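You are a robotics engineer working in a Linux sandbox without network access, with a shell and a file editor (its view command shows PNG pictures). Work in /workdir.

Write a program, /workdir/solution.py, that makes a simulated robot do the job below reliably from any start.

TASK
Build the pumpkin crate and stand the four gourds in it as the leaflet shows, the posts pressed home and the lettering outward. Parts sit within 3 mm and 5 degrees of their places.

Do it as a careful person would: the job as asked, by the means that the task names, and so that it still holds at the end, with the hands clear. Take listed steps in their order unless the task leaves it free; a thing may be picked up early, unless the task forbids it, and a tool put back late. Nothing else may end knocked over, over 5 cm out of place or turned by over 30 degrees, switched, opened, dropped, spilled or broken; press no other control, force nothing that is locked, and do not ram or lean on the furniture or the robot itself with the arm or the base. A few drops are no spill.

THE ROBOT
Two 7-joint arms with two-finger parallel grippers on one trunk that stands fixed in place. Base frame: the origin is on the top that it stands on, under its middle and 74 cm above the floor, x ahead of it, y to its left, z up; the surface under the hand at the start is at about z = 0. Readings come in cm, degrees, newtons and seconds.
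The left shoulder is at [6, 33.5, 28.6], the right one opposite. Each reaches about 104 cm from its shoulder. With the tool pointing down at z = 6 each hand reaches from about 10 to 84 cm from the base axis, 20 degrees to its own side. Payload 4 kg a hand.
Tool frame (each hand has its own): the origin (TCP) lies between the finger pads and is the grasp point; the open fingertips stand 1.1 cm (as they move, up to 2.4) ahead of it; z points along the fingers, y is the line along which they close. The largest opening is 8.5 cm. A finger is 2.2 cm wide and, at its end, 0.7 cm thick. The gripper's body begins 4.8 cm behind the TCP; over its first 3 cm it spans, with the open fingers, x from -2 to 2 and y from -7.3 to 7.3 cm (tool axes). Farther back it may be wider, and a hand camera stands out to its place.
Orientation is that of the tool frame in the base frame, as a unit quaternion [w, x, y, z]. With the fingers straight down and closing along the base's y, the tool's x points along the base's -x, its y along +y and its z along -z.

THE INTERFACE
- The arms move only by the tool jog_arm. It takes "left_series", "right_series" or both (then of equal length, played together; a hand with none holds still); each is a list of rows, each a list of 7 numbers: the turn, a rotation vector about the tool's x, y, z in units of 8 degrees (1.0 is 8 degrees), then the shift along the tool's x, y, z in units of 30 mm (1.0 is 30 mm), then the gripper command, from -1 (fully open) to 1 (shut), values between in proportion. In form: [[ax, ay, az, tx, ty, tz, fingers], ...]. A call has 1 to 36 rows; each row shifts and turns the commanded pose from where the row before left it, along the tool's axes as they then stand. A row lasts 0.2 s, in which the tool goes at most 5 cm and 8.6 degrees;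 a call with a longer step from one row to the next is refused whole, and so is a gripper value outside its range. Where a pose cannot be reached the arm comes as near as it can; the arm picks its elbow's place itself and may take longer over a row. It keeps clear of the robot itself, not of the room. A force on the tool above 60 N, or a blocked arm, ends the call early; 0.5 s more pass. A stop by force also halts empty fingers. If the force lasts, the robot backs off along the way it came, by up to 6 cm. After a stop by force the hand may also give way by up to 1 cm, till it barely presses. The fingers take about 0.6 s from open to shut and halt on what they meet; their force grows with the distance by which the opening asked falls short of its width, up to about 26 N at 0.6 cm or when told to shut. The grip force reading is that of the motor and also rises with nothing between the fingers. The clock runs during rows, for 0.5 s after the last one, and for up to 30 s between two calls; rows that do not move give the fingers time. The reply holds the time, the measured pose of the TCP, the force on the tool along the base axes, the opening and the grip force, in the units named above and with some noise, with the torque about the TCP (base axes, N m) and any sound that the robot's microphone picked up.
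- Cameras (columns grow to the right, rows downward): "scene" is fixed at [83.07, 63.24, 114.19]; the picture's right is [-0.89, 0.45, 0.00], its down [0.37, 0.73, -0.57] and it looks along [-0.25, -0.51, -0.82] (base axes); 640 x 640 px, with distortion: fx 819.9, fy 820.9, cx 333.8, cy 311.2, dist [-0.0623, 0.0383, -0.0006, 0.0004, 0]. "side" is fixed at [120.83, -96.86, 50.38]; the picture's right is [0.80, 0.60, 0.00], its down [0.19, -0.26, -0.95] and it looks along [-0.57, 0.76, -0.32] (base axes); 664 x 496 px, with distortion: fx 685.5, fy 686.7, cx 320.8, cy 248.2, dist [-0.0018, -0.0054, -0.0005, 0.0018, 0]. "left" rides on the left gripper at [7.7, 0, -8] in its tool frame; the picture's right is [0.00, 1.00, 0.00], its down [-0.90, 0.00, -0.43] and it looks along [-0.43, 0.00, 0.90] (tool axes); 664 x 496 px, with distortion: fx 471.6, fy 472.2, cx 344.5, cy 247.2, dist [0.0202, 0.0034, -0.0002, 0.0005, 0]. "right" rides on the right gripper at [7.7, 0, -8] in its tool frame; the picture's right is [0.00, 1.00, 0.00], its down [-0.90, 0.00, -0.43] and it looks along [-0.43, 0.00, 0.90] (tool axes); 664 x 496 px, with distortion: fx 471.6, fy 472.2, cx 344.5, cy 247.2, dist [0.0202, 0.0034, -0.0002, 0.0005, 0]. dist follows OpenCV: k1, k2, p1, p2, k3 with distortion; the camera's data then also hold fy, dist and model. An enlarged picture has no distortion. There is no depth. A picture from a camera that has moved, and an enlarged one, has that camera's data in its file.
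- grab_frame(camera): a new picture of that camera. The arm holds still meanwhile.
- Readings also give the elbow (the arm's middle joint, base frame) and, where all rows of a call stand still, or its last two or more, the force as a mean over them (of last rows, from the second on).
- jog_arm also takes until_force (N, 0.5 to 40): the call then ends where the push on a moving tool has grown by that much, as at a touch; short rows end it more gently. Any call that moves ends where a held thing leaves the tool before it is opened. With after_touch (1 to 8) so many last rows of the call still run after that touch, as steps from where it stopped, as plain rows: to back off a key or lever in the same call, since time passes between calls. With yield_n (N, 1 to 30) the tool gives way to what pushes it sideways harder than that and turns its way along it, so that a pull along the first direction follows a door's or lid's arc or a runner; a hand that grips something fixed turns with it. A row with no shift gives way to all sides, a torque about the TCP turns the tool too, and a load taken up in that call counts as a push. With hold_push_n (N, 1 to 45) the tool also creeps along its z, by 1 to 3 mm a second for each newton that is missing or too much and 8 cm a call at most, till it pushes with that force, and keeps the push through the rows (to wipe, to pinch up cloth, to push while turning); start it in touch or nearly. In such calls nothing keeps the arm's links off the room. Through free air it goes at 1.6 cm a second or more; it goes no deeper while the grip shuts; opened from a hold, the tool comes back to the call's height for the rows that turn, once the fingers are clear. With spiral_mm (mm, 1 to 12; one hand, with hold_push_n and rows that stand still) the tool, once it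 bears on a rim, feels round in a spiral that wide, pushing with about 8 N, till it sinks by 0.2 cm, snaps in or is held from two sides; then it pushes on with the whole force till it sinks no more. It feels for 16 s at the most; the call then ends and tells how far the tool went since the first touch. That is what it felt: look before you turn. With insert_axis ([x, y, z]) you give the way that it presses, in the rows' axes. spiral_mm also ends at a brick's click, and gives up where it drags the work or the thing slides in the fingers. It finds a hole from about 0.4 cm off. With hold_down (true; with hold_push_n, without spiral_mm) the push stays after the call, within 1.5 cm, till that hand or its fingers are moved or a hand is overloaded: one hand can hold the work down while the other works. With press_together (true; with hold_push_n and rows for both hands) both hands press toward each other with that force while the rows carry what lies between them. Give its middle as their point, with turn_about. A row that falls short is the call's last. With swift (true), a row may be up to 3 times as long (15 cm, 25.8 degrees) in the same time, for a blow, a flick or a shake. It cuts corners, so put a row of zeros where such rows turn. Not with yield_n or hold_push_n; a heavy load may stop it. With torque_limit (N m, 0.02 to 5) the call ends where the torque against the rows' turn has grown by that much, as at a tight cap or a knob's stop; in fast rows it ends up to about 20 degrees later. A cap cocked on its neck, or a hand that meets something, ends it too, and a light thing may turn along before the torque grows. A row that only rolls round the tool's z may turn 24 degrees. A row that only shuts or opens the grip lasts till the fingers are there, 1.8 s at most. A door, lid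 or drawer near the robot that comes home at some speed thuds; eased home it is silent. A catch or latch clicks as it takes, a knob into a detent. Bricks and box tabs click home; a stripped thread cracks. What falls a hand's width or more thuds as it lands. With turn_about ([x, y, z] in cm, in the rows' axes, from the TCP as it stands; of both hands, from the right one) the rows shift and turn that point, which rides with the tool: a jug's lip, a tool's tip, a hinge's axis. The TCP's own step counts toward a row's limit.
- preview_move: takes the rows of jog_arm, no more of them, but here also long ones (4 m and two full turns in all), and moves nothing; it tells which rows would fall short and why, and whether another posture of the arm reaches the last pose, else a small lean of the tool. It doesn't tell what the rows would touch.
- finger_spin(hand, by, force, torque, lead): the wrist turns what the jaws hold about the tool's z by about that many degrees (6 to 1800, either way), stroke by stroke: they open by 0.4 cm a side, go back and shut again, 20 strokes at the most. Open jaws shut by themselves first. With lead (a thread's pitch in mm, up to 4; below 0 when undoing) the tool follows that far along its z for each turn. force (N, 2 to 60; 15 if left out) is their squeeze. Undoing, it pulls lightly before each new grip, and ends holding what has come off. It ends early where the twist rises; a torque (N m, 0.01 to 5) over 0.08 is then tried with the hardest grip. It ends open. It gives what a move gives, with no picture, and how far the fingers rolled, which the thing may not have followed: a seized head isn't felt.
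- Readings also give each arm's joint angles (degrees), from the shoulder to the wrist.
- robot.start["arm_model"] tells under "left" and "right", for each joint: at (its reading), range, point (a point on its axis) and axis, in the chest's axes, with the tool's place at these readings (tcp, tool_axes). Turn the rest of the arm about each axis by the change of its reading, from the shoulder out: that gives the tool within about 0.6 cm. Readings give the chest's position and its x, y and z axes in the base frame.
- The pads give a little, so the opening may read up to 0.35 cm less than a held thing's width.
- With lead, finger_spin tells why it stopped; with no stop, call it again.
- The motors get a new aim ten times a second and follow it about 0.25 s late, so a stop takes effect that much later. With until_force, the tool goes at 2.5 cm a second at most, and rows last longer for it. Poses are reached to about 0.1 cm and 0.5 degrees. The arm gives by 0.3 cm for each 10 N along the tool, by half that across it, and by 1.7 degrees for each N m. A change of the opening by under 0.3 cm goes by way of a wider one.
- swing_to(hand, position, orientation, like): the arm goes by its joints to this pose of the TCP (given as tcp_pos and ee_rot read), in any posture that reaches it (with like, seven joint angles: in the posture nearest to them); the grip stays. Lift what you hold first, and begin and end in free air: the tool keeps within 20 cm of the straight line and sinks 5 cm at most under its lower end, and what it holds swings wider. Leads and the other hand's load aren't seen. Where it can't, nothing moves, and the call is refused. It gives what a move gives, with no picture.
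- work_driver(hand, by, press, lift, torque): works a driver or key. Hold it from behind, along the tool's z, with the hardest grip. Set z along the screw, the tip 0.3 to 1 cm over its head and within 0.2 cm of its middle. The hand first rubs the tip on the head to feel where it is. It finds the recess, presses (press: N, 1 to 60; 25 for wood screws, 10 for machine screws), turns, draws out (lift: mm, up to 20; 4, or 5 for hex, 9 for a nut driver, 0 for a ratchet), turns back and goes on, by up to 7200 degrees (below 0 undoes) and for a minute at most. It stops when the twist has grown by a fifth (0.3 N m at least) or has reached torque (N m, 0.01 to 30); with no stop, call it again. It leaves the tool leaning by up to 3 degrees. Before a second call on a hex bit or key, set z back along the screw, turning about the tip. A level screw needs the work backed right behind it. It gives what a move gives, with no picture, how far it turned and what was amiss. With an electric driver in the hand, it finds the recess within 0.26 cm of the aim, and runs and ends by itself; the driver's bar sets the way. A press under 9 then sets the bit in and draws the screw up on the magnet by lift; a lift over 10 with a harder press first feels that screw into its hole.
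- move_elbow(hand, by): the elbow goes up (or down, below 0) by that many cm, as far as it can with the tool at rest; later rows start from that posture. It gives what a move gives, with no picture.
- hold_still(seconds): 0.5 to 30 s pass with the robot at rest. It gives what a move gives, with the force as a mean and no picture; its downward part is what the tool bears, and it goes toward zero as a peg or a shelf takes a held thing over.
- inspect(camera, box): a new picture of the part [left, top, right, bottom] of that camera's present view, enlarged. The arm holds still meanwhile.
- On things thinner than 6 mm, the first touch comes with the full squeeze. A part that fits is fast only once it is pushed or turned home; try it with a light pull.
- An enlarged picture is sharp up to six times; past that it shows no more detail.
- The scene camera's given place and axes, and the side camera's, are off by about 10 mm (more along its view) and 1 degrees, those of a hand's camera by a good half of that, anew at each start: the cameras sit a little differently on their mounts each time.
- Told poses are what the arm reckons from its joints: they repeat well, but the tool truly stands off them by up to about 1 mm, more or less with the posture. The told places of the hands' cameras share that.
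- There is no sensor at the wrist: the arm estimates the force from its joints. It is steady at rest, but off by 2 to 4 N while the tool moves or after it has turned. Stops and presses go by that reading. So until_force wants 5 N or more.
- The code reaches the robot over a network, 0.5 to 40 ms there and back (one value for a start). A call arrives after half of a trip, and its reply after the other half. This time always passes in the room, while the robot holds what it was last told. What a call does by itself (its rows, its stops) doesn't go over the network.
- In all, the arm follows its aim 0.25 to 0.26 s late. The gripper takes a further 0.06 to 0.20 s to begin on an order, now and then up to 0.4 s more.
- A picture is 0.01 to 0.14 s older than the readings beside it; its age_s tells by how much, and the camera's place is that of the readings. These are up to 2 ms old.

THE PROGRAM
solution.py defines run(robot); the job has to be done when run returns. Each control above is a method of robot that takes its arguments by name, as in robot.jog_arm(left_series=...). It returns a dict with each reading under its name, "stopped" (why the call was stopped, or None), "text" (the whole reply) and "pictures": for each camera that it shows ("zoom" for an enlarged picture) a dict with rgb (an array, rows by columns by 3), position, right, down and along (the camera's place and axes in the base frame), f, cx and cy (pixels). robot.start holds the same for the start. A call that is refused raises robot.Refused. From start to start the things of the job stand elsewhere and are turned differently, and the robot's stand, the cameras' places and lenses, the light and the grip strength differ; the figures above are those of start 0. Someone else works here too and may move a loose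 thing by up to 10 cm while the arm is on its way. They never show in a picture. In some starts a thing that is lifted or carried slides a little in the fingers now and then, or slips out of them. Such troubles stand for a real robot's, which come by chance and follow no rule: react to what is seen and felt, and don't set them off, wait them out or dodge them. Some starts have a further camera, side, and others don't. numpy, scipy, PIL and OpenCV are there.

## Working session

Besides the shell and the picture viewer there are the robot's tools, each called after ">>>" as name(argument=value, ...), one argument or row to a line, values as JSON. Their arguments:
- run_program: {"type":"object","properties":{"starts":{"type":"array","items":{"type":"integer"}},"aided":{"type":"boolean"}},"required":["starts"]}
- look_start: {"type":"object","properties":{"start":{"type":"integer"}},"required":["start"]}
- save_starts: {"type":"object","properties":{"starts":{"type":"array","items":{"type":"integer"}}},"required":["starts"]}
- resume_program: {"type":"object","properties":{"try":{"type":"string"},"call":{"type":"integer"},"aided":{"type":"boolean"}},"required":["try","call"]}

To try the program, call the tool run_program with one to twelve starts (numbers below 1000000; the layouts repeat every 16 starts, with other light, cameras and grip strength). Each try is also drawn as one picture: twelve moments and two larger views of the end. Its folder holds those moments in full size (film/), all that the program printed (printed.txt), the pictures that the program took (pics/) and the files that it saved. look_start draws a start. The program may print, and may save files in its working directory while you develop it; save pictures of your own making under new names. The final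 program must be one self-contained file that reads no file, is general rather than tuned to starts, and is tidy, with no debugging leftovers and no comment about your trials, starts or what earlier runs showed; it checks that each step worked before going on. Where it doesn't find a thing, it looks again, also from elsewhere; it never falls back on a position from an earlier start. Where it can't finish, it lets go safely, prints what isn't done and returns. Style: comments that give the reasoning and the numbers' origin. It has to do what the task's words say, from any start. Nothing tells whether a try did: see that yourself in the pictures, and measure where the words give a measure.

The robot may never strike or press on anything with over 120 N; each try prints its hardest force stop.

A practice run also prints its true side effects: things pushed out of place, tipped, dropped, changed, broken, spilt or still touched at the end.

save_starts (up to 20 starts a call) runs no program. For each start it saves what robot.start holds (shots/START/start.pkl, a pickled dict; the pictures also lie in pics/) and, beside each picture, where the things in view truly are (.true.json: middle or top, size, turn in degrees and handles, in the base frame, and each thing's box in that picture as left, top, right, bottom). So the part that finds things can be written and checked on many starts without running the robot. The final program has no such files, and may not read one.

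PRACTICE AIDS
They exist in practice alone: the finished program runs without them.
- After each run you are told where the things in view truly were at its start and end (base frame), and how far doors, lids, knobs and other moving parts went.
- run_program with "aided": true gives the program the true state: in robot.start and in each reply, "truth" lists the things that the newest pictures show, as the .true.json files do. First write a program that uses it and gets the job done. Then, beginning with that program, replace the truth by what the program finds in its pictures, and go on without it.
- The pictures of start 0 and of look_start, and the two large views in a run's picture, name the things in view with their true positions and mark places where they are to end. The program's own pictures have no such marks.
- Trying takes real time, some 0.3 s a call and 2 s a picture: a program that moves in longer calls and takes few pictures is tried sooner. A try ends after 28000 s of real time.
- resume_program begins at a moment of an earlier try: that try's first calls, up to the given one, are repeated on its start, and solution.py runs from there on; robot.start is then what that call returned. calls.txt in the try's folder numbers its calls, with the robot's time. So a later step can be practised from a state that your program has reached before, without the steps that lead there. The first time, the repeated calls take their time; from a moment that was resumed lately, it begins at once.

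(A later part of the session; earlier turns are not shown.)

```bash
cd /workdir; wc -l src/*.py *.py; cat src/1_vision.py
```

```text
   541 src/1_vision.py
   139 src/2_arm.py
   381 src/3_job.py
    17 dbg.py
    37 dev.py
    11 e1.py
    47 e2.py
    22 e3.py
    39 e4.py
    19 held.py
    20 lab.py
    51 lib0.py
    13 moved.py
    17 rec.py
    19 sheet.py
    10 show.py
     8 snd.py
  1098 solution.py
    21 t1.py
    12 t2.py
    34 t3.py
    31 t4.py
    28 t5.py
    25 t6.py
    10 t7.py
  2650 total
import copy

import numpy as np
import cv2
from scipy import fft
from scipy.optimize import least_squares
from scipy.spatial.transform import Rotation

# ---------------------------------------------------------------- frames
# A pose is a 4 x 4 matrix; lengths are in cm and angles in degrees.


def pose(at=(0, 0, 0), yaw=0.0, pitch=0.0, roll=0.0):
    T = np.eye(4)
    T[:3, :3] = Rotation.from_euler("ZYX", [yaw, pitch, roll], degrees=True).as_matrix()
    T[:3, 3] = at
    return T


def twist(d):
    """The pose of a shift d[:3] and a rotation vector d[3:]."""
    T = np.eye(4)
    T[:3, :3] = Rotation.from_rotvec(d[3:], degrees=True).as_matrix()
    T[:3, 3] = d[:3]
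    return T


def untwist(T):
    return np.r_[T[:3, 3], Rotation.from_matrix(T[:3, :3]).as_rotvec(degrees=True)]


def inv(T):
    return np.linalg.inv(T)


def apply(T, points):
    return np.asarray(points, float) @ T[:3, :3].T + T[:3, 3]


def shifted(T, by):
    """T moved along the base's axes."""
    return pose(by) @ T


def heading(T):
    return np.degrees(np.arctan2(T[1, 0], T[0, 0]))


def wrap(angle, period=360.0):
    return (angle + period / 2) % period - period / 2


def unit(v):
    return v / np.maximum(np.linalg.norm(v, axis=-1, keepdims=True), 1e-9)


def gap(A, B):
    """Distance and angle between two poses."""
    d = untwist(inv(A) @ B)
    return np.linalg.norm(d[:3]), np.linalg.norm(d[3:])


# ---------------------------------------------------------------- models


class Shape:
    """Points along a thing's edges, to be matched with edges in a picture, and
    boxes that stand for its bulk, to tell what it hides."""

    def __init__(self, bevel=0.0):
        self.bevel = bevel
        self.boxes = []
        self.edges = np.zeros((0, 13))  # point, tangent, two face normals, kind

    def line(self, a, b, face1, face2, kind=0, step=0.3):
        """Kind 0 is a solid's edge. Kind 1 is a rim on a face (face1 is that
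        face) whose side toward face2 is the darker one."""
        a, b = np.array(a, float), np.array(b, float)
        length = np.linalg.norm(b - a)
        margin = min(0.12 / length, 0.3)  # corners are blurred and rounded
        count = max(2, round(length / step))
        rows = [np.r_[a + t * (b - a), (b - a) / length, face1, face2, kind]
                for t in np.linspace(margin, 1 - margin, count)]
        self.edges = np.vstack([self.edges, rows])

    def prism(self, outline, low, high, step, upright_step):
        """An upright solid; its outline runs anticlockwise."""
        corners = np.c_[np.array(outline, float), np.zeros(len(outline))]
        along = unit(np.roll(corners, -1, 0) - corners)
        out = np.cross(along, UP)
        for i, (a, b) in enumerate(zip(corners, np.roll(corners, -1, 0))):
            self.line(a + high * UP, b + high * UP, UP, out[i], step=step)
            self.line(a + low * UP, b + low * UP, -UP, out[i], step=step)
            if np.cross(along[i - 1], along[i])[2] > 0:
                self.line(a + low * UP, a + high * UP, out[i - 1], out[i], step=upright_step)

    def rim(self, outline, step=0.3, dark_inside=True):
        corners = np.c_[np.array(outline, float), np.zeros(len(outline))]
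        for a, b in zip(corners, np.roll(corners, -1, 0)):
            inward = np.cross(UP, unit(b - a))
            self.line(a, b, UP, inward if dark_inside else -inward, 1, step)

    def ring(self, middle, radius, count=36):
        angles = np.linspace(0, 2 * np.pi, count, endpoint=False)
        out = np.c_[np.cos(angles), np.sin(angles), 0 * angles]
        rows = np.c_[np.r_[middle, 0] + radius * out, np.cross(UP, out),
                     np.tile(UP, (count, 1)), -out, np.ones(count)]
        self.edges = np.vstack([self.edges, rows])

    def box(self, low, high):
        self.boxes.append((np.array(low, float), np.array(high, float)))
        return self

    def add(self, other, T):
        """Take in another shape that stands square to this one."""
        e = other.edges.copy()
        self.bevel = max(self.bevel, other.bevel)
        e[:, :3] = apply(T, e[:, :3])
        for k in (3, 6, 9):
            e[:, k:k + 3] = e[:, k:k + 3] @ T[:3, :3].T
        self.edges = np.vstack([self.edges, e])
        for box in other.boxes:
            corners = apply(T, box)
            self.box(corners.min(0), corners.max(0))
        return self

    def edges_from(self, eye):
        return self.edges

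    def hides(self, T, eye, points):
        """Which points lie behind this shape, standing at T, as seen from eye."""
        back = inv(T)
        start = apply(back, eye)
        ray = apply(back, points) - start
        ray[np.abs(ray) < 1e-9] = 1e-9
        hidden = np.zeros(len(points), bool)
        for low, high in self.boxes:
            a, b = (low - start) / ray, (high - start) / ray
            enter, leave = np.minimum(a, b).max(1), np.maximum(a, b).min(1)
            hidden |= (enter < leave) & (enter < 1) & (leave > 0)
        return hidden


class GourdShape(Shape):
    """A gourd's body as a smooth barrel, origin in the middle of its foot. Its
    outline slides over the surface, so it is worked out for each viewpoint."""

    RADIUS, WAIST, HALF, POWER = 2.31, 3.3, 3.7, 2.44

    def edges_from(self, eye):
        t = np.linspace(-1, 1, 81)
        radius = self.RADIUS * (1 - np.abs(t) ** self.POWER) ** (1 / self.POWER)
        height = np.maximum(self.WAIST + self.HALF * t, 0)
        sight = self.WAIST * UP - eye
        ray = unit(sight)
        first = unit(np.cross(ray, np.eye(3)[np.abs(ray).argmin()]))
        angles = np.linspace(0, 2 * np.pi, 60, endpoint=False)[:, None]
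        around = np.cos(angles) * first + np.sin(angles) * np.cross(ray, first)
        out = unit(around - ray * self.RADIUS / np.linalg.norm(sight))
        k = (np.linalg.norm(out[:, :2], axis=1)[:, None] * radius + out[:, 2:] * height).argmax(1)
        point = np.c_[unit(out[:, :2]) * radius[k, None], height[k]]
        return np.c_[point, np.cross(ray, around), unit(eye - point), -out, np.ones(len(point))]

    def hides(self, T, eye, points):
        scale = 0.96 * np.array([self.RADIUS, self.RADIUS, self.WAIST])
        start = (apply(inv(T), eye) - self.WAIST * UP) / scale
        ray = (apply(inv(T), points) - self.WAIST * UP) / scale - start
        t = np.clip(-(ray @ start) / (ray ** 2).sum(1), 0, 1)
        return np.linalg.norm(start + t[:, None] * ray, axis=1) < 1


UP = np.array([0.0, 0.0, 1.0])
QUARTERS = [(1, 1), (-1, 1), (-1, -1), (1, -1)]


def rectangle(length, width, middle=(0, 0)):
    return [(middle[0] + a * length / 2, middle[1] + b * width / 2) for a, b in QUARTERS]


# The kit's measures, read off enlarged pictures of its parts.
FLOOR_TOP = 1.8
SOCKETS = [(9.8 * a, 5.8 * b) for a, b in QUARTERS]
SOCKET_WIDTH = 1.26
SEATS = [(4.3 * a, 2.7 * b) for a, b in QUARTERS]
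SEAT_RADIUS = 2.03
POST_WIDTH, POST_HEIGHT, TENON_LENGTH = 2.2, 6.8, 1.2
GROOVE_WIDTH, CORE_WIDTH = 0.7, 1.1
THICKNESS, CHAMFER = 0.6, 0.18
# The paints against the wood around them: log(red / green), log(blue / green).
PAINTS = {"orange": (0.42, -0.52), "green": (-0.31, 0.08), "teal": (-0.6, 0.2)}


def floor_shape(open_sockets):
    """Origin in the middle of the top face, x along the length."""
    shape = Shape()
    for middle in open_sockets:
        shape.rim(rectangle(SOCKET_WIDTH, SOCKET_WIDTH, middle), step=0.15)
    for middle in SEATS:
        shape.ring(middle, SEAT_RADIUS)
    return shape.box((-11.3, -7.3, -FLOOR_TOP), (11.3, 7.3, -0.1))


def post_shape():
    """Origin in the middle of the shoulder that comes to rest on the floor."""
    h, g, c = POST_WIDTH / 2, GROOVE_WIDTH / 2, CORE_WIDTH / 2
    side = [(h, -h), (h, -g), (c, -g), (c, g), (h, g)]
    outline = [apply(pose(yaw=90 * k), (x, y, 0))[:2] for k in range(4) for x, y in side]
    shape = Shape(bevel=0.07)
    shape.prism(outline, 0, POST_HEIGHT, 0.15, 0.25)
    shape.box((-c, -c, 0), (c, c, POST_HEIGHT))
    for a, b in QUARTERS:
        legs = np.array([(a * g, b * g, 0), (a * h, b * h, POST_HEIGHT)])
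        shape.box(legs.min(0), legs.max(0))
    return shape


def plate_shape(length, height):
    """A slat or end panel: origin in the middle of the lower edge, x along it."""
    x, c = length / 2, CHAMFER
    flat = Shape(bevel=0.05)
    flat.prism([(c - x, 0), (x - c, 0), (x, c), (x, height - c), (x - c, height), (c - x, height),
                (-x, height - c), (-x, c)], -THICKNESS / 2, THICKNESS / 2, 0.3, 0.07)
    flat.box((-x, c, -THICKNESS / 2), (x, height - c, THICKNESS / 2))
    flat.box((c - x, 0, -THICKNESS / 2), (x - c, height, THICKNESS / 2))
    return Shape().add(flat, pose(roll=90))


def board_shape(width, thickness):
    """A kit board, 30 cm along x and paler than the table; origin on its top."""
    shape = Shape()
    shape.rim(rectangle(30, width), step=0.6, dark_inside=False)
    return shape.box((-15, -width / 2, -thickness), (15, width / 2, -0.1))


def finger_reach(opening):
    """How far the fingertips stand ahead of the TCP: 2.4 shut, 1.1 wide open."""
    return 2.4 - 1.3 * (opening / 8.5) ** 2.5


def finger_shape(opening):
    """The pads and, roughly, the links behind them, in the tool's frame."""
    tip, y = finger_reach(opening), opening / 2
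    shape = Shape()
    for s in (1, -1):
        for (x, near, far, back, front) in ((1.15, 0.0, 0.8, 4.0, 0.05), (1.0, 0.0, 1.7, 4.0, -0.5),
                                            (1.6, 0.0, 6.0, 7.0, -3.0)):
            ys = sorted((s * (y + near), s * (y + far)))
            shape.box((-x, ys[0], tip - back), (x, ys[1], tip + front))
    return shape


# ---------------------------------------------------------------- pictures


class View:
    """A picture with its camera. `fix` takes the camera's told pose to its true one."""

    def __init__(self, picture, fix=np.eye(4)):
        self.rgb = picture["rgb"].astype(np.float32)
        self.told = np.eye(4)
        axes = np.column_stack([picture[k] for k in ("right", "down", "along")])
        self.told[:3, :3] = Rotation.from_matrix(axes).as_matrix()
        self.told[:3, 3] = picture["position"]
        self.focal = np.array([picture["f"], picture.get("fy", picture["f"])])
        self.centre = np.array([picture["cx"], picture["cy"]])
        self.dist = np.array(picture.get("dist", np.zeros(5)), float)
        self.size = np.array(self.rgb.shape[1::-1])
        self.camera = self.told @ fix
        self.tool = None      # the tool's pose, for a hand's camera
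        self.in_front = []    # (shape, pose) of what hides the scene: the fingers

    @property
    def eye(self):
        return self.camera[:3, 3]

    def pixels(self, local):
        """Pixels of points given in the camera's frame."""
        xy = np.clip(local[..., :2] / np.maximum(local[..., 2:], 0.1), -3, 3)
        x, y = xy[..., 0], xy[..., 1]
        k1, k2, p1, p2, k3 = self.dist
        r2 = x * x + y * y
        radial = 1 + r2 * (k1 + r2 * (k2 + r2 * k3))
        bent = np.stack([x * radial + 2 * p1 * x * y + p2 * (r2 + 2 * x * x),
                         y * radial + p1 * (r2 + 2 * y * y) + 2 * p2 * x * y], -1)
        return bent * self.focal + self.centre

    def project(self, points):
        return self.pixels(apply(inv(self.camera), points))

    def rays(self, pixels):
        K = np.array([[self.focal[0], 0, self.centre[0]], [0, self.focal[1], self.centre[1]], [0, 0, 1]])
        xy = cv2.undistortPoints(np.array(pixels, float).reshape(-1, 1, 2), K, self.dist)[:, 0]
        return unit(np.c_[xy, np.ones(len(xy))]) @ self.camera[:3, :3].T

    def on_plane(self, pixels, height):
        rays = self.rays(pixels)
        return self.eye + rays * ((height - self.eye[2]) / rays[:, 2:])

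    def inside(self, pixels, margin=3):
        return np.all((pixels >= margin) & (pixels <= self.size - 1 - margin), axis=-1)

    def sample(self, pixels, image=None):
        at = pixels.astype(np.float32).reshape(len(pixels), -1, 2)
        image = self.rgb if image is None else image
        got = cv2.remap(image, at, None, cv2.INTER_LINEAR, borderMode=cv2.BORDER_REPLICATE)
        return got.reshape(pixels.shape[:-1] + image.shape[2:])

    def tint(self, colour):
        """For each pixel how far it has this colour: 0 for wood, 1 for the paint."""
        light = np.log(cv2.GaussianBlur(self.rgb, (0, 0), 1.0) + 6)
        chroma = light[..., [0, 2]] - light[..., [1]]
        # Wood fills most of every picture, so it is the reference against colour casts.
        bright = light.mean(2) > np.percentile(light.mean(2), 40)
        chroma -= np.median(chroma[bright], axis=0)
        paint = np.array(PAINTS[colour])
        along = chroma @ paint / (paint @ paint)
        aside = np.abs(chroma @ (paint[::-1] * [1, -1])) / (paint @ paint)
        return (along - np.maximum(aside - 0.3, 0)).astype(np.float32)

    def silhouette(self, colour, shrink):
        """A smaller view that shows this colour dark and all else light."""
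        small = copy.copy(self)
        light = 220 - 170 * np.clip((self.tint(colour) - 0.25) / 0.5, 0, 1)
        light = cv2.resize(light, None, fx=1 / shrink, fy=1 / shrink, interpolation=cv2.INTER_AREA)
        small.rgb = np.dstack([cv2.GaussianBlur(light, (0, 0), 0.7)] * 3)
        small.size = np.array(light.shape[::-1])
        small.focal, small.centre = self.focal / shrink, (self.centre + 0.5) / shrink - 0.5
        return small

    def hidden(self, points, things):
        hidden = np.zeros(len(points), bool)
        for shape, T in list(things) + self.in_front:
            hidden |= shape.hides(T, self.eye, points)
        return hidden


class Outline:
    """The edge points of a shape that a view should show, and how strong an edge
    the picture has at each distance across them."""

    STEP = 0.5  # pixels between the readings across an edge

    def __init__(self, view, shape, T, others, reach):
        e = shape.edges_from(apply(inv(T), view.eye))
        point, tangent, face1, face2, rim = e[:, :3], e[:, 3:6], e[:, 6:9], e[:, 9:12], e[:, 12] > 0
        ray = unit(point - apply(inv(T), view.eye))
        facing1, facing2 = -(ray * face1).sum(1), -(ray * face2).sum(1)
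        across = unit(np.cross(tangent, ray))
        across *= np.sign((across * np.where(rim[:, None], -face2, face1 + face2)).sum(1))[:, None]
        # Where a face is seen nearly edge on, its two edges merge; keep the outer one.
        crease = ~rim & (np.minimum(facing1, facing2) > 0)
        keep = np.where(rim, facing1, np.maximum(facing1, facing2)) > 0.02
        keep &= ~crease | (np.minimum(facing1, facing2) > 0.2)
        # A rounded edge shows its outline where the ray grazes the rounding.
        bulge = np.where(crease[:, None], unit(face1 + face2), across)
        inward = (face1 + face2) / np.maximum(1 + (face1 * face2).sum(1, keepdims=True), 1)
        rounded = point + ~rim[:, None] * shape.bevel * (bulge - inward)
        clear = apply(T, point + 0.03 * np.where(rim[:, None], face1, face1 + face2))
        keep &= ~view.hidden(clear, [(shape, T)])
        depth = np.linalg.norm(clear - view.eye, axis=1, keepdims=True)
        aside = 2.5 * depth / view.focal[0] * (across @ T[:3, :3].T)
        for side in (1, -1):
            keep &= ~view.hidden(clear + side * aside, others)
        at = view.project(apply(T, rounded))
        along = view.project(apply(T, rounded + 0.1 * tangent)) - at
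        # An edge that points at the camera has no length in the picture.
        keep &= view.inside(at) & (np.linalg.norm(along, axis=1) > 0.02 * view.focal[0] / depth[:, 0])
        self.view, self.count = view, int(keep.sum())
        self.points, self.at, self.crease = rounded[keep], at[keep], crease[keep]
        if not self.count:
            return
        along = unit(along[keep])
        self.normal = along[:, ::-1] * [1, -1]
        outward = view.project(apply(T, self.points + 0.05 * across[keep])) - self.at
        self.normal *= np.sign((self.normal * outward).sum(1))[:, None]
        self.offsets = np.arange(-reach - 1, reach + 1.01, self.STEP)
        grid = (self.at[:, None, None] + self.offsets[:, None, None] * self.normal[:, None, None]
                + np.array([-1.2, 0, 1.2])[:, None] * along[:, None, None])
        profile = view.sample(grid).mean(2)
        change = profile[:, 4:] - profile[:, :-4]
        level = (profile[:, 4:] + profile[:, :-4]).mean(2) / 2 + 15
        self.offsets = self.offsets[2:-2]
        self.slope = np.where(rim[keep, None], np.maximum(change.mean(2), 0), np.sqrt((change ** 2).mean(2)))
        contrast = self.slope / level
        # Grain and noise change the brightness by up to about 5 % over 2 px.
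        self.strength = contrast ** 2 / (contrast ** 2 + 0.1 ** 2)

    def misses(self, T, camera=None):
        """How far each point lies across its edge, in pixels, with the shape at T."""
        camera = self.view.camera if camera is None else camera
        return ((self.view.pixels(apply(inv(camera) @ T, self.points)) - self.at) * self.normal).sum(1)

    def peaks(self):
        """For each point the offset of the likeliest edge, and its weight."""
        s = self.slope
        top = np.zeros(s.shape, bool)
        top[:, 1:-1] = (s[:, 1:-1] >= s[:, :-2]) & (s[:, 1:-1] > s[:, 2:])
        nearness = 1 / (1 + (self.offsets / self.offsets[-1]) ** 2)
        best = np.clip((top * s * nearness).argmax(1), 1, s.shape[1] - 2)
        rows = np.arange(self.count)
        a, b, c = s[rows, best - 1], s[rows, best], s[rows, best + 1]
        fraction = np.clip(0.5 * (a - c) / np.minimum(a - 2 * b + c, -1e-6), -1, 1)
        weight = top[rows, best] * self.strength[rows, best] * np.where(self.crease, 0.3, 1.0)
        return self.offsets[best] + self.STEP * fraction, weight


class Fit:
    """A pose found in pictures, the share of the expected edge points that were
    there, their number, and the pose's standard errors along its own axes."""

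    def __init__(self, T, share=0.0, count=0, error=np.full(6, np.inf), outlines=()):
        self.T, self.share, self.count, self.error, self.outlines = T, share, count, error, outlines

    def good(self, share=0.5, count=30):
        return self.share >= share and self.count >= count


def slopes(outlines, T, free):
    """Pixels across each edge point for a unit step in each free direction."""
    steps = 0.01 * np.eye(6)[free]
    return np.column_stack([np.concatenate([o.misses(T @ twist(d)) - o.misses(T) for o in outlines])
                            for d in steps]) / 0.01


def outlines_of(views, shape, T, others, reach):
    found = [Outline(view, shape, T, others, reach) for view in views]
    return [o for o in found if o.count]


def capture(views, shape, T, span, others=()):
    """The best of a grid of poses within +-span (at most three of the six
    directions) of T. Summing over all points first keeps grain, shadows and
    neighbouring edges from leading the fine fit astray."""
    span = np.array(span, float)
    free = np.flatnonzero(span)
    outlines = outlines_of(views, shape, T, others, 1)
    if not outlines:
        return T
    swing = np.abs(slopes(outlines, T, free)) * span[free]
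    reach = int(np.clip(np.percentile(swing.sum(1), 95) + 2, 3, 60))
    outlines = outlines_of(views, shape, T, others, reach)
    rate = slopes(outlines, T, free).astype(np.float32)
    strength = np.vstack([o.strength * np.where(o.crease, 0.5, 1.0)[:, None] for o in outlines])
    axes = [np.linspace(-s, s, 2 * int(np.clip(px / 1.2, 2, 14)) + 1)
            for s, px in zip(span[free], np.percentile(swing, 90, axis=0))]
    grid = np.stack(np.meshgrid(*axes), -1).reshape(-1, len(free)).astype(np.float32)
    column = np.rint((grid @ rate.T + reach) / Outline.STEP).astype(np.int32)
    score = strength[np.arange(len(rate)), np.clip(column, 0, strength.shape[1] - 1)].mean(1)
    step = np.zeros(6)
    step[free] = grid[np.argmax(score - 0.01 * ((grid / span[free]) ** 2).sum(1))]
    return T @ twist(step)


def refine(views, shape, T, sigma, others=(), prior=None):
    """Robust least squares on the edge points. sigma says how far the pose may
    stray from the prior in each of its six directions; 0 locks a direction."""
    sigma = np.array(sigma, float)
    free = np.flatnonzero(sigma)
    prior = T if prior is None else prior
    for reach, scale in ((4, 1.5), (3, 0.8), (2, 0.5), (2, 0.4)):
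        outlines = outlines_of(views, shape, T, others, reach)
        if sum(o.count for o in outlines) < 8:
            return Fit(T)
        offset, weight = map(np.concatenate, zip(*[o.peaks() for o in outlines]))
        rate = slopes(outlines, T, free)
        strayed = untwist(inv(prior) @ T)[free]
        step = np.zeros(len(free))
        for _ in range(6):
            miss = offset - rate @ step
            # Neighbouring points err alike, so each counts as one of 1 px error.
            w = weight / (1 + (miss / scale) ** 2)
            stiffness = rate.T @ (rate * w[:, None]) + np.diag(sigma[free] ** -2)
            step = np.linalg.solve(stiffness, rate.T @ (w * offset) - strayed / sigma[free] ** 2)
        full, error = np.zeros(6), np.zeros(6)
        full[free], error[free] = step, np.sqrt(np.diag(np.linalg.inv(stiffness)))
        T = T @ twist(full)
    sharp = ~np.concatenate([o.crease for o in outlines])
    there = (np.abs(miss) < 1.0) & (weight > 0.25) & sharp
    return Fit(T, there.sum() / max(sharp.sum(), 1), int(there.sum()), error, outlines)


def fit(views, shape, T, span, sigma, others=()):
    start = T
    for shrink in (1.0, 0.35):
        start = capture(views, shape, start, shrink * np.array(span), others)
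    return refine(views, shape, start, sigma, others, prior=T)


def search_flat(view, shape, height, region, yaws):
    """Find a thing that lies flat by its rims alone, anywhere in region (x0, x1,
    y0, y1): lay the picture out as a map at the rims' height and correlate its
    brightness slopes with those expected. Returns the best pose."""
    cell = 0.2
    rims = shape.edges[shape.edges[:, 12] > 0]
    half = int(np.linalg.norm(rims[:, :2], axis=1).max() / cell) + 2
    xs, ys = (np.arange(low - half * cell, high + half * cell, cell) for low, high in (region[:2], region[2:]))
    ground = np.stack([*np.meshgrid(xs, ys), np.full((len(ys), len(xs)), height)], -1)
    at = view.project(ground)
    seen = view.inside(at) & ~view.hidden(ground.reshape(-1, 3), ()).reshape(at.shape[:2])
    grey = np.log(cv2.GaussianBlur(view.rgb.mean(2), (0, 0), 0.9) + 15)
    slope = np.array(np.gradient(cv2.GaussianBlur(view.sample(at, grey), (0, 0), 0.8))[::-1])
    slope *= cv2.erode(seen.astype(np.uint8), np.ones((5, 5)))
    # Strong edges count no more than clear ones: 3 % a cell is more than grain.
    slope /= np.linalg.norm(slope, axis=0) + 0.03
    size = [fft.next_fast_len(n, True) for n in seen.shape]
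    spectrum = fft.rfft2(slope.astype(np.float32), size)
    best = (-np.inf, None)
    for yaw in yaws:
        turn = pose(yaw=yaw)
        cells = np.rint(apply(turn, rims[:, :3])[:, :2] / cell).astype(int)
        pattern = np.zeros((*size, 2), np.float32)
        np.add.at(pattern, (-cells[:, 1], -cells[:, 0]), -apply(turn, rims[:, 9:12])[:, :2])
        score = fft.irfft2((spectrum * fft.rfft2(pattern.transpose(2, 0, 1))).sum(0), size)
        score = score[half:len(ys) - half, half:len(xs) - half]
        j, i = np.unravel_index(score.argmax(), score.shape)
        if score[j, i] > best[0]:
            best = (score[j, i], pose((xs[half + i], ys[half + j], height), yaw))
    return best[1]


def calibrate(views, shape, poses):
    """The camera's true place on its mount, from views of one thing that lies
    flat and still; poses are its free fits in each view. Returns the fix, the
    thing's pose and the worst view's mean miss in pixels."""
    data = []
    for view, T in zip(views, poses):
        outline = Outline(view, shape, T, (), 2)
        data.append((outline, *outline.peaks()))
    first = pose((*poses[0][:2, 3], FLOOR_TOP), heading(poses[0]))

    def misses(x):
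        T, fix = first @ pose((x[6], x[7], 0), x[8]), twist(x[:6])
        return [(o.misses(T, o.view.told @ fix) - offset) * np.sqrt(weight) for o, offset, weight in data]

    def all_misses(x):
        return np.concatenate(misses(x) + [0.5 * x[:6]])  # the mount is within 1 cm and 1 degree or so

    x = least_squares(all_misses, np.zeros(9), loss="soft_l1").x
    x = least_squares(all_misses, x, loss="cauchy", f_scale=0.5).x
    worst = max(np.abs(m).sum() / np.sqrt(d[2]).sum() for m, d in zip(misses(x), data))
    return twist(x[:6]), first @ pose((x[6], x[7], 0), x[8]), worst
```

```bash
cd /workdir; cat src/0_*.py 2>/dev/null; cat src/2_arm.py; cat dev.py; cat build.sh
```

```text
# ---------------------------------------------------------------- arms

# The hand camera in the tool's frame, as given; calibration finds the rest.
MOUNT = pose((7.69, 0, -8.055), pitch=-25.5) @ pose(yaw=90)
# Shoulder to wrist with the elbow 2 cm short of straight, and wrist to TCP (arm model).
REACH, HAND_LENGTH = 71.5, 31.0


class Trouble(Exception):
    """A step didn't work; the message says what was seen or felt."""


def hand_pose(at, yaw=0.0, lean=0.0):
    """Fingers down, the camera toward heading yaw; lean tips the fingers that way."""
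    return pose(at, yaw) @ pose(pitch=-lean) @ pose(roll=180)


def at_height(T, z):
    return shifted(T, (0, 0, z - T[2, 3]))


class Arm:
    def __init__(self, robot, side):
        self.robot, self.side = robot, side
        self.sign = 1 if side == "left" else -1
        self.shoulder = apply(pose(robot.start["chest position"]), (6, 33.5 * self.sign, 0))
        self.fingers = -1.0
        self.fix = np.eye(4)
        self.read(robot.start)
        self.aim = self.T

    def read(self, reply):
        w, x, y, z = reply[self.side + "_ee_rot"]
        self.T = pose(reply[self.side + "_tcp_pos"])
        self.T[:3, :3] = Rotation.from_quat([x, y, z, w]).as_matrix()
        self.force = np.array(reply[self.side + "_contact_force"], float)
        self.moment = np.array(reply[self.side + "_moment"], float)
        self.opening = reply[self.side + "_grip_width"]
        self.joints = reply[self.side + "_joint angles"]
        self.stopped, self.heard = reply.get("stopped"), reply.get("heard") or ""

    def rows_to(self, start, goal, step, turn=8.0):
        """Rows along a straight line. The heading goes the way that keeps the
        camera off the robot's side, which is also the wrist's free way."""
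        yaw0, yaw1 = heading(start), heading(goal)
        tilt0, tilt1 = pose(yaw=-yaw0) @ start, pose(yaw=-yaw1) @ goal
        tilt = untwist(inv(tilt0) @ tilt1)[3:]
        way = goal[:3, 3] - start[:3, 3]
        angle = abs(yaw1 - yaw0) + np.linalg.norm(tilt)
        count = int(max(1, np.ceil(np.linalg.norm(way) / step - 1e-3), np.ceil(angle / turn)))
        rows, last = [], start
        for t in np.arange(1, count + 1) / count:
            T = pose(yaw=yaw0 + t * (yaw1 - yaw0)) @ tilt0 @ twist(np.r_[0, 0, 0, t * tilt])
            T[:3, 3] = start[:3, 3] + t * way
            d = untwist(inv(last) @ T)
            rows.append([*(d[3:] / 8).tolist(), *(d[:3] / 3).tolist(), self.fingers])
            last = T
        return rows

    def still(self, count):
        return [[0.0] * 6 + [self.fingers]] * count

    def play(self, rows, goal, **options):
        """Rows add up from the commanded pose, which `aim` keeps track of."""
        for first in range(0, len(rows), 36):
            self.read(self.robot.jog_arm(**{self.side + "_series": rows[first:first + 36]}, **options))
            if self.stopped:
                break
        self.aim = self.T if self.stopped or goal is None else goal
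        return not self.stopped

    def move(self, *goals, step=4.0, settle=3, **options):
        rows, last = [], self.aim
        for goal in goals:
            rows += self.rows_to(last, goal, step)
            last = goal
        return self.play(rows + self.still(settle), last, **options)

    def go(self, *goals, step=4.0):
        """A move through free air that has to arrive."""
        for _ in range(2):
            if not self.move(*goals, step=step):
                raise Trouble(f"the {self.side} arm was stopped: {self.stopped}")
            distance, angle = gap(self.T, goals[-1])
            if distance < 0.3 and angle < 1.0:
                return
            self.aim, goals = self.T, goals[-1:]
        if distance > 0.6 or angle > 2.0:
            raise Trouble(f"the {self.side} arm fell {distance:.1f} cm and {angle:.0f} degrees short")

    def ceiling(self, T):
        """The greatest height at which the arm still reaches this pose."""
        wrist = apply(T, (0, 0, -HAND_LENGTH)) - self.shoulder
        return T[2, 3] - wrist[2] + np.sqrt(max(REACH ** 2 - wrist[:2] @ wrist[:2], 0))

    def travel(self, goal, height):
        """Up to that height, across, and down to the goal."""
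        over = at_height(goal, max(goal[2, 3], min(height, self.ceiling(goal))))
        up = [at_height(self.aim, height)] if self.aim[2, 3] < height - 0.5 else []
        self.go(*up, over, goal)

    def align(self, goal, points, tolerance):
        """Bring these points of the tool's frame to within tolerance, sideways, of
        where they are at the goal. The joints stick against steps under 0.7 mm
        or 0.4 degrees, so each correction goes by way of a detour."""
        for attempt in range(10):
            miss = np.linalg.norm((apply(goal, points) - apply(self.T, points))[:, :2], axis=1).max()
            if miss < tolerance * (1 + 0.1 * attempt):
                break
            # Part of the miss is chance, which it would be wrong to correct in full.
            error = untwist(inv(self.T) @ goal) * (1.0 if attempt == 0 else 0.6)
            aim = self.aim @ twist(error)
            self.move(shifted(aim @ pose(yaw=2.5), (0, 0, 0.5)), aim)
        print('    align', attempt, round(miss, 3), untwist(inv(goal) @ self.T))
        self.aim = goal  # from here on, steps count from where the tool is
        return miss

    def grip(self, opening):
        self.fingers = float(np.clip(1 - opening / 4.25, -1, 1))
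        self.play(self.still(1), self.aim)

    def swing(self, goal, like):
        x, y, z, w = Rotation.from_matrix(goal[:3, :3]).as_quat().tolist()
        self.read(self.robot.swing_to(hand=self.side, position=goal[:3, 3].tolist(),
                                      orientation=[w, x, y, z], like=list(like)))
        self.aim = self.T

    def look(self):
        """The picture's axes are finer than the orientation reading, and the TCP
        reading is what moves are measured by, so the view takes one of each."""
        view = View(self.robot.grab_frame(camera=self.side)["pictures"][self.side])
        view.tool = view.told @ inv(MOUNT)
        view.tool[:3, 3] = self.T[:3, 3]
        view.told = view.tool @ MOUNT
        view.camera = view.told @ self.fix
        view.in_front = [(finger_shape(self.opening), view.tool)]
        return view


# ---- dev only
import pickle as _pk, time as _tm
class _Rec:
    count = 0
    def __init__(s, robot):
        s._r = robot; s.start = robot.start; s.Refused = robot.Refused; s.n = 0
        s.f = open('calls.pkl', 'wb'); s._save('start', {}, robot.start)
    def _save(s, name, kw, r):
        if isinstance(r, dict):
            r = dict(r)
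            if r.get('pictures'):
                r['pictures'] = {c: {k: v for k, v in p.items() if k != 'rgb'} for c, p in r['pictures'].items()}
        _pk.dump((s.n, name, kw, r), s.f); s.f.flush(); _Rec.count = s.n; s.n += 1
    def __getattr__(s, name):
        def call(**kw):
            try:
                r = getattr(s._r, name)(**kw)
            except s.Refused as e:
                s._save(name, kw, 'REFUSED ' + str(e)); raise
            s._save(name, kw, r); s.last = r
            return r
        return call
np.set_printoptions(precision=2, suppress=True, linewidth=170)
_run = run
def run(robot):
    t = _tm.time()
    try: _run(_Rec(robot))
    except Exception:
        import traceback; print(traceback.format_exc()); _b.print(traceback.format_exc()[-600:])
    finally: print('real time', round(_tm.time() - t))
import builtins as _b
_log = open('log.txt', 'w')
def print(*a):
    _b.print(f'[{_Rec.count}]', *a, file=_log, flush=True)
    if str(a[0]).startswith(('Not done', 'Done')): _b.print(*a)
#!/bin/sh
cd /workdir
if [ "$1" = final ]; then cat src/[0-9]_*.py > solution.py; else cat src/[0-9]_*.py dev.py > solution.py; fi
python -m py_compile solution.py && wc -l solution.py
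```

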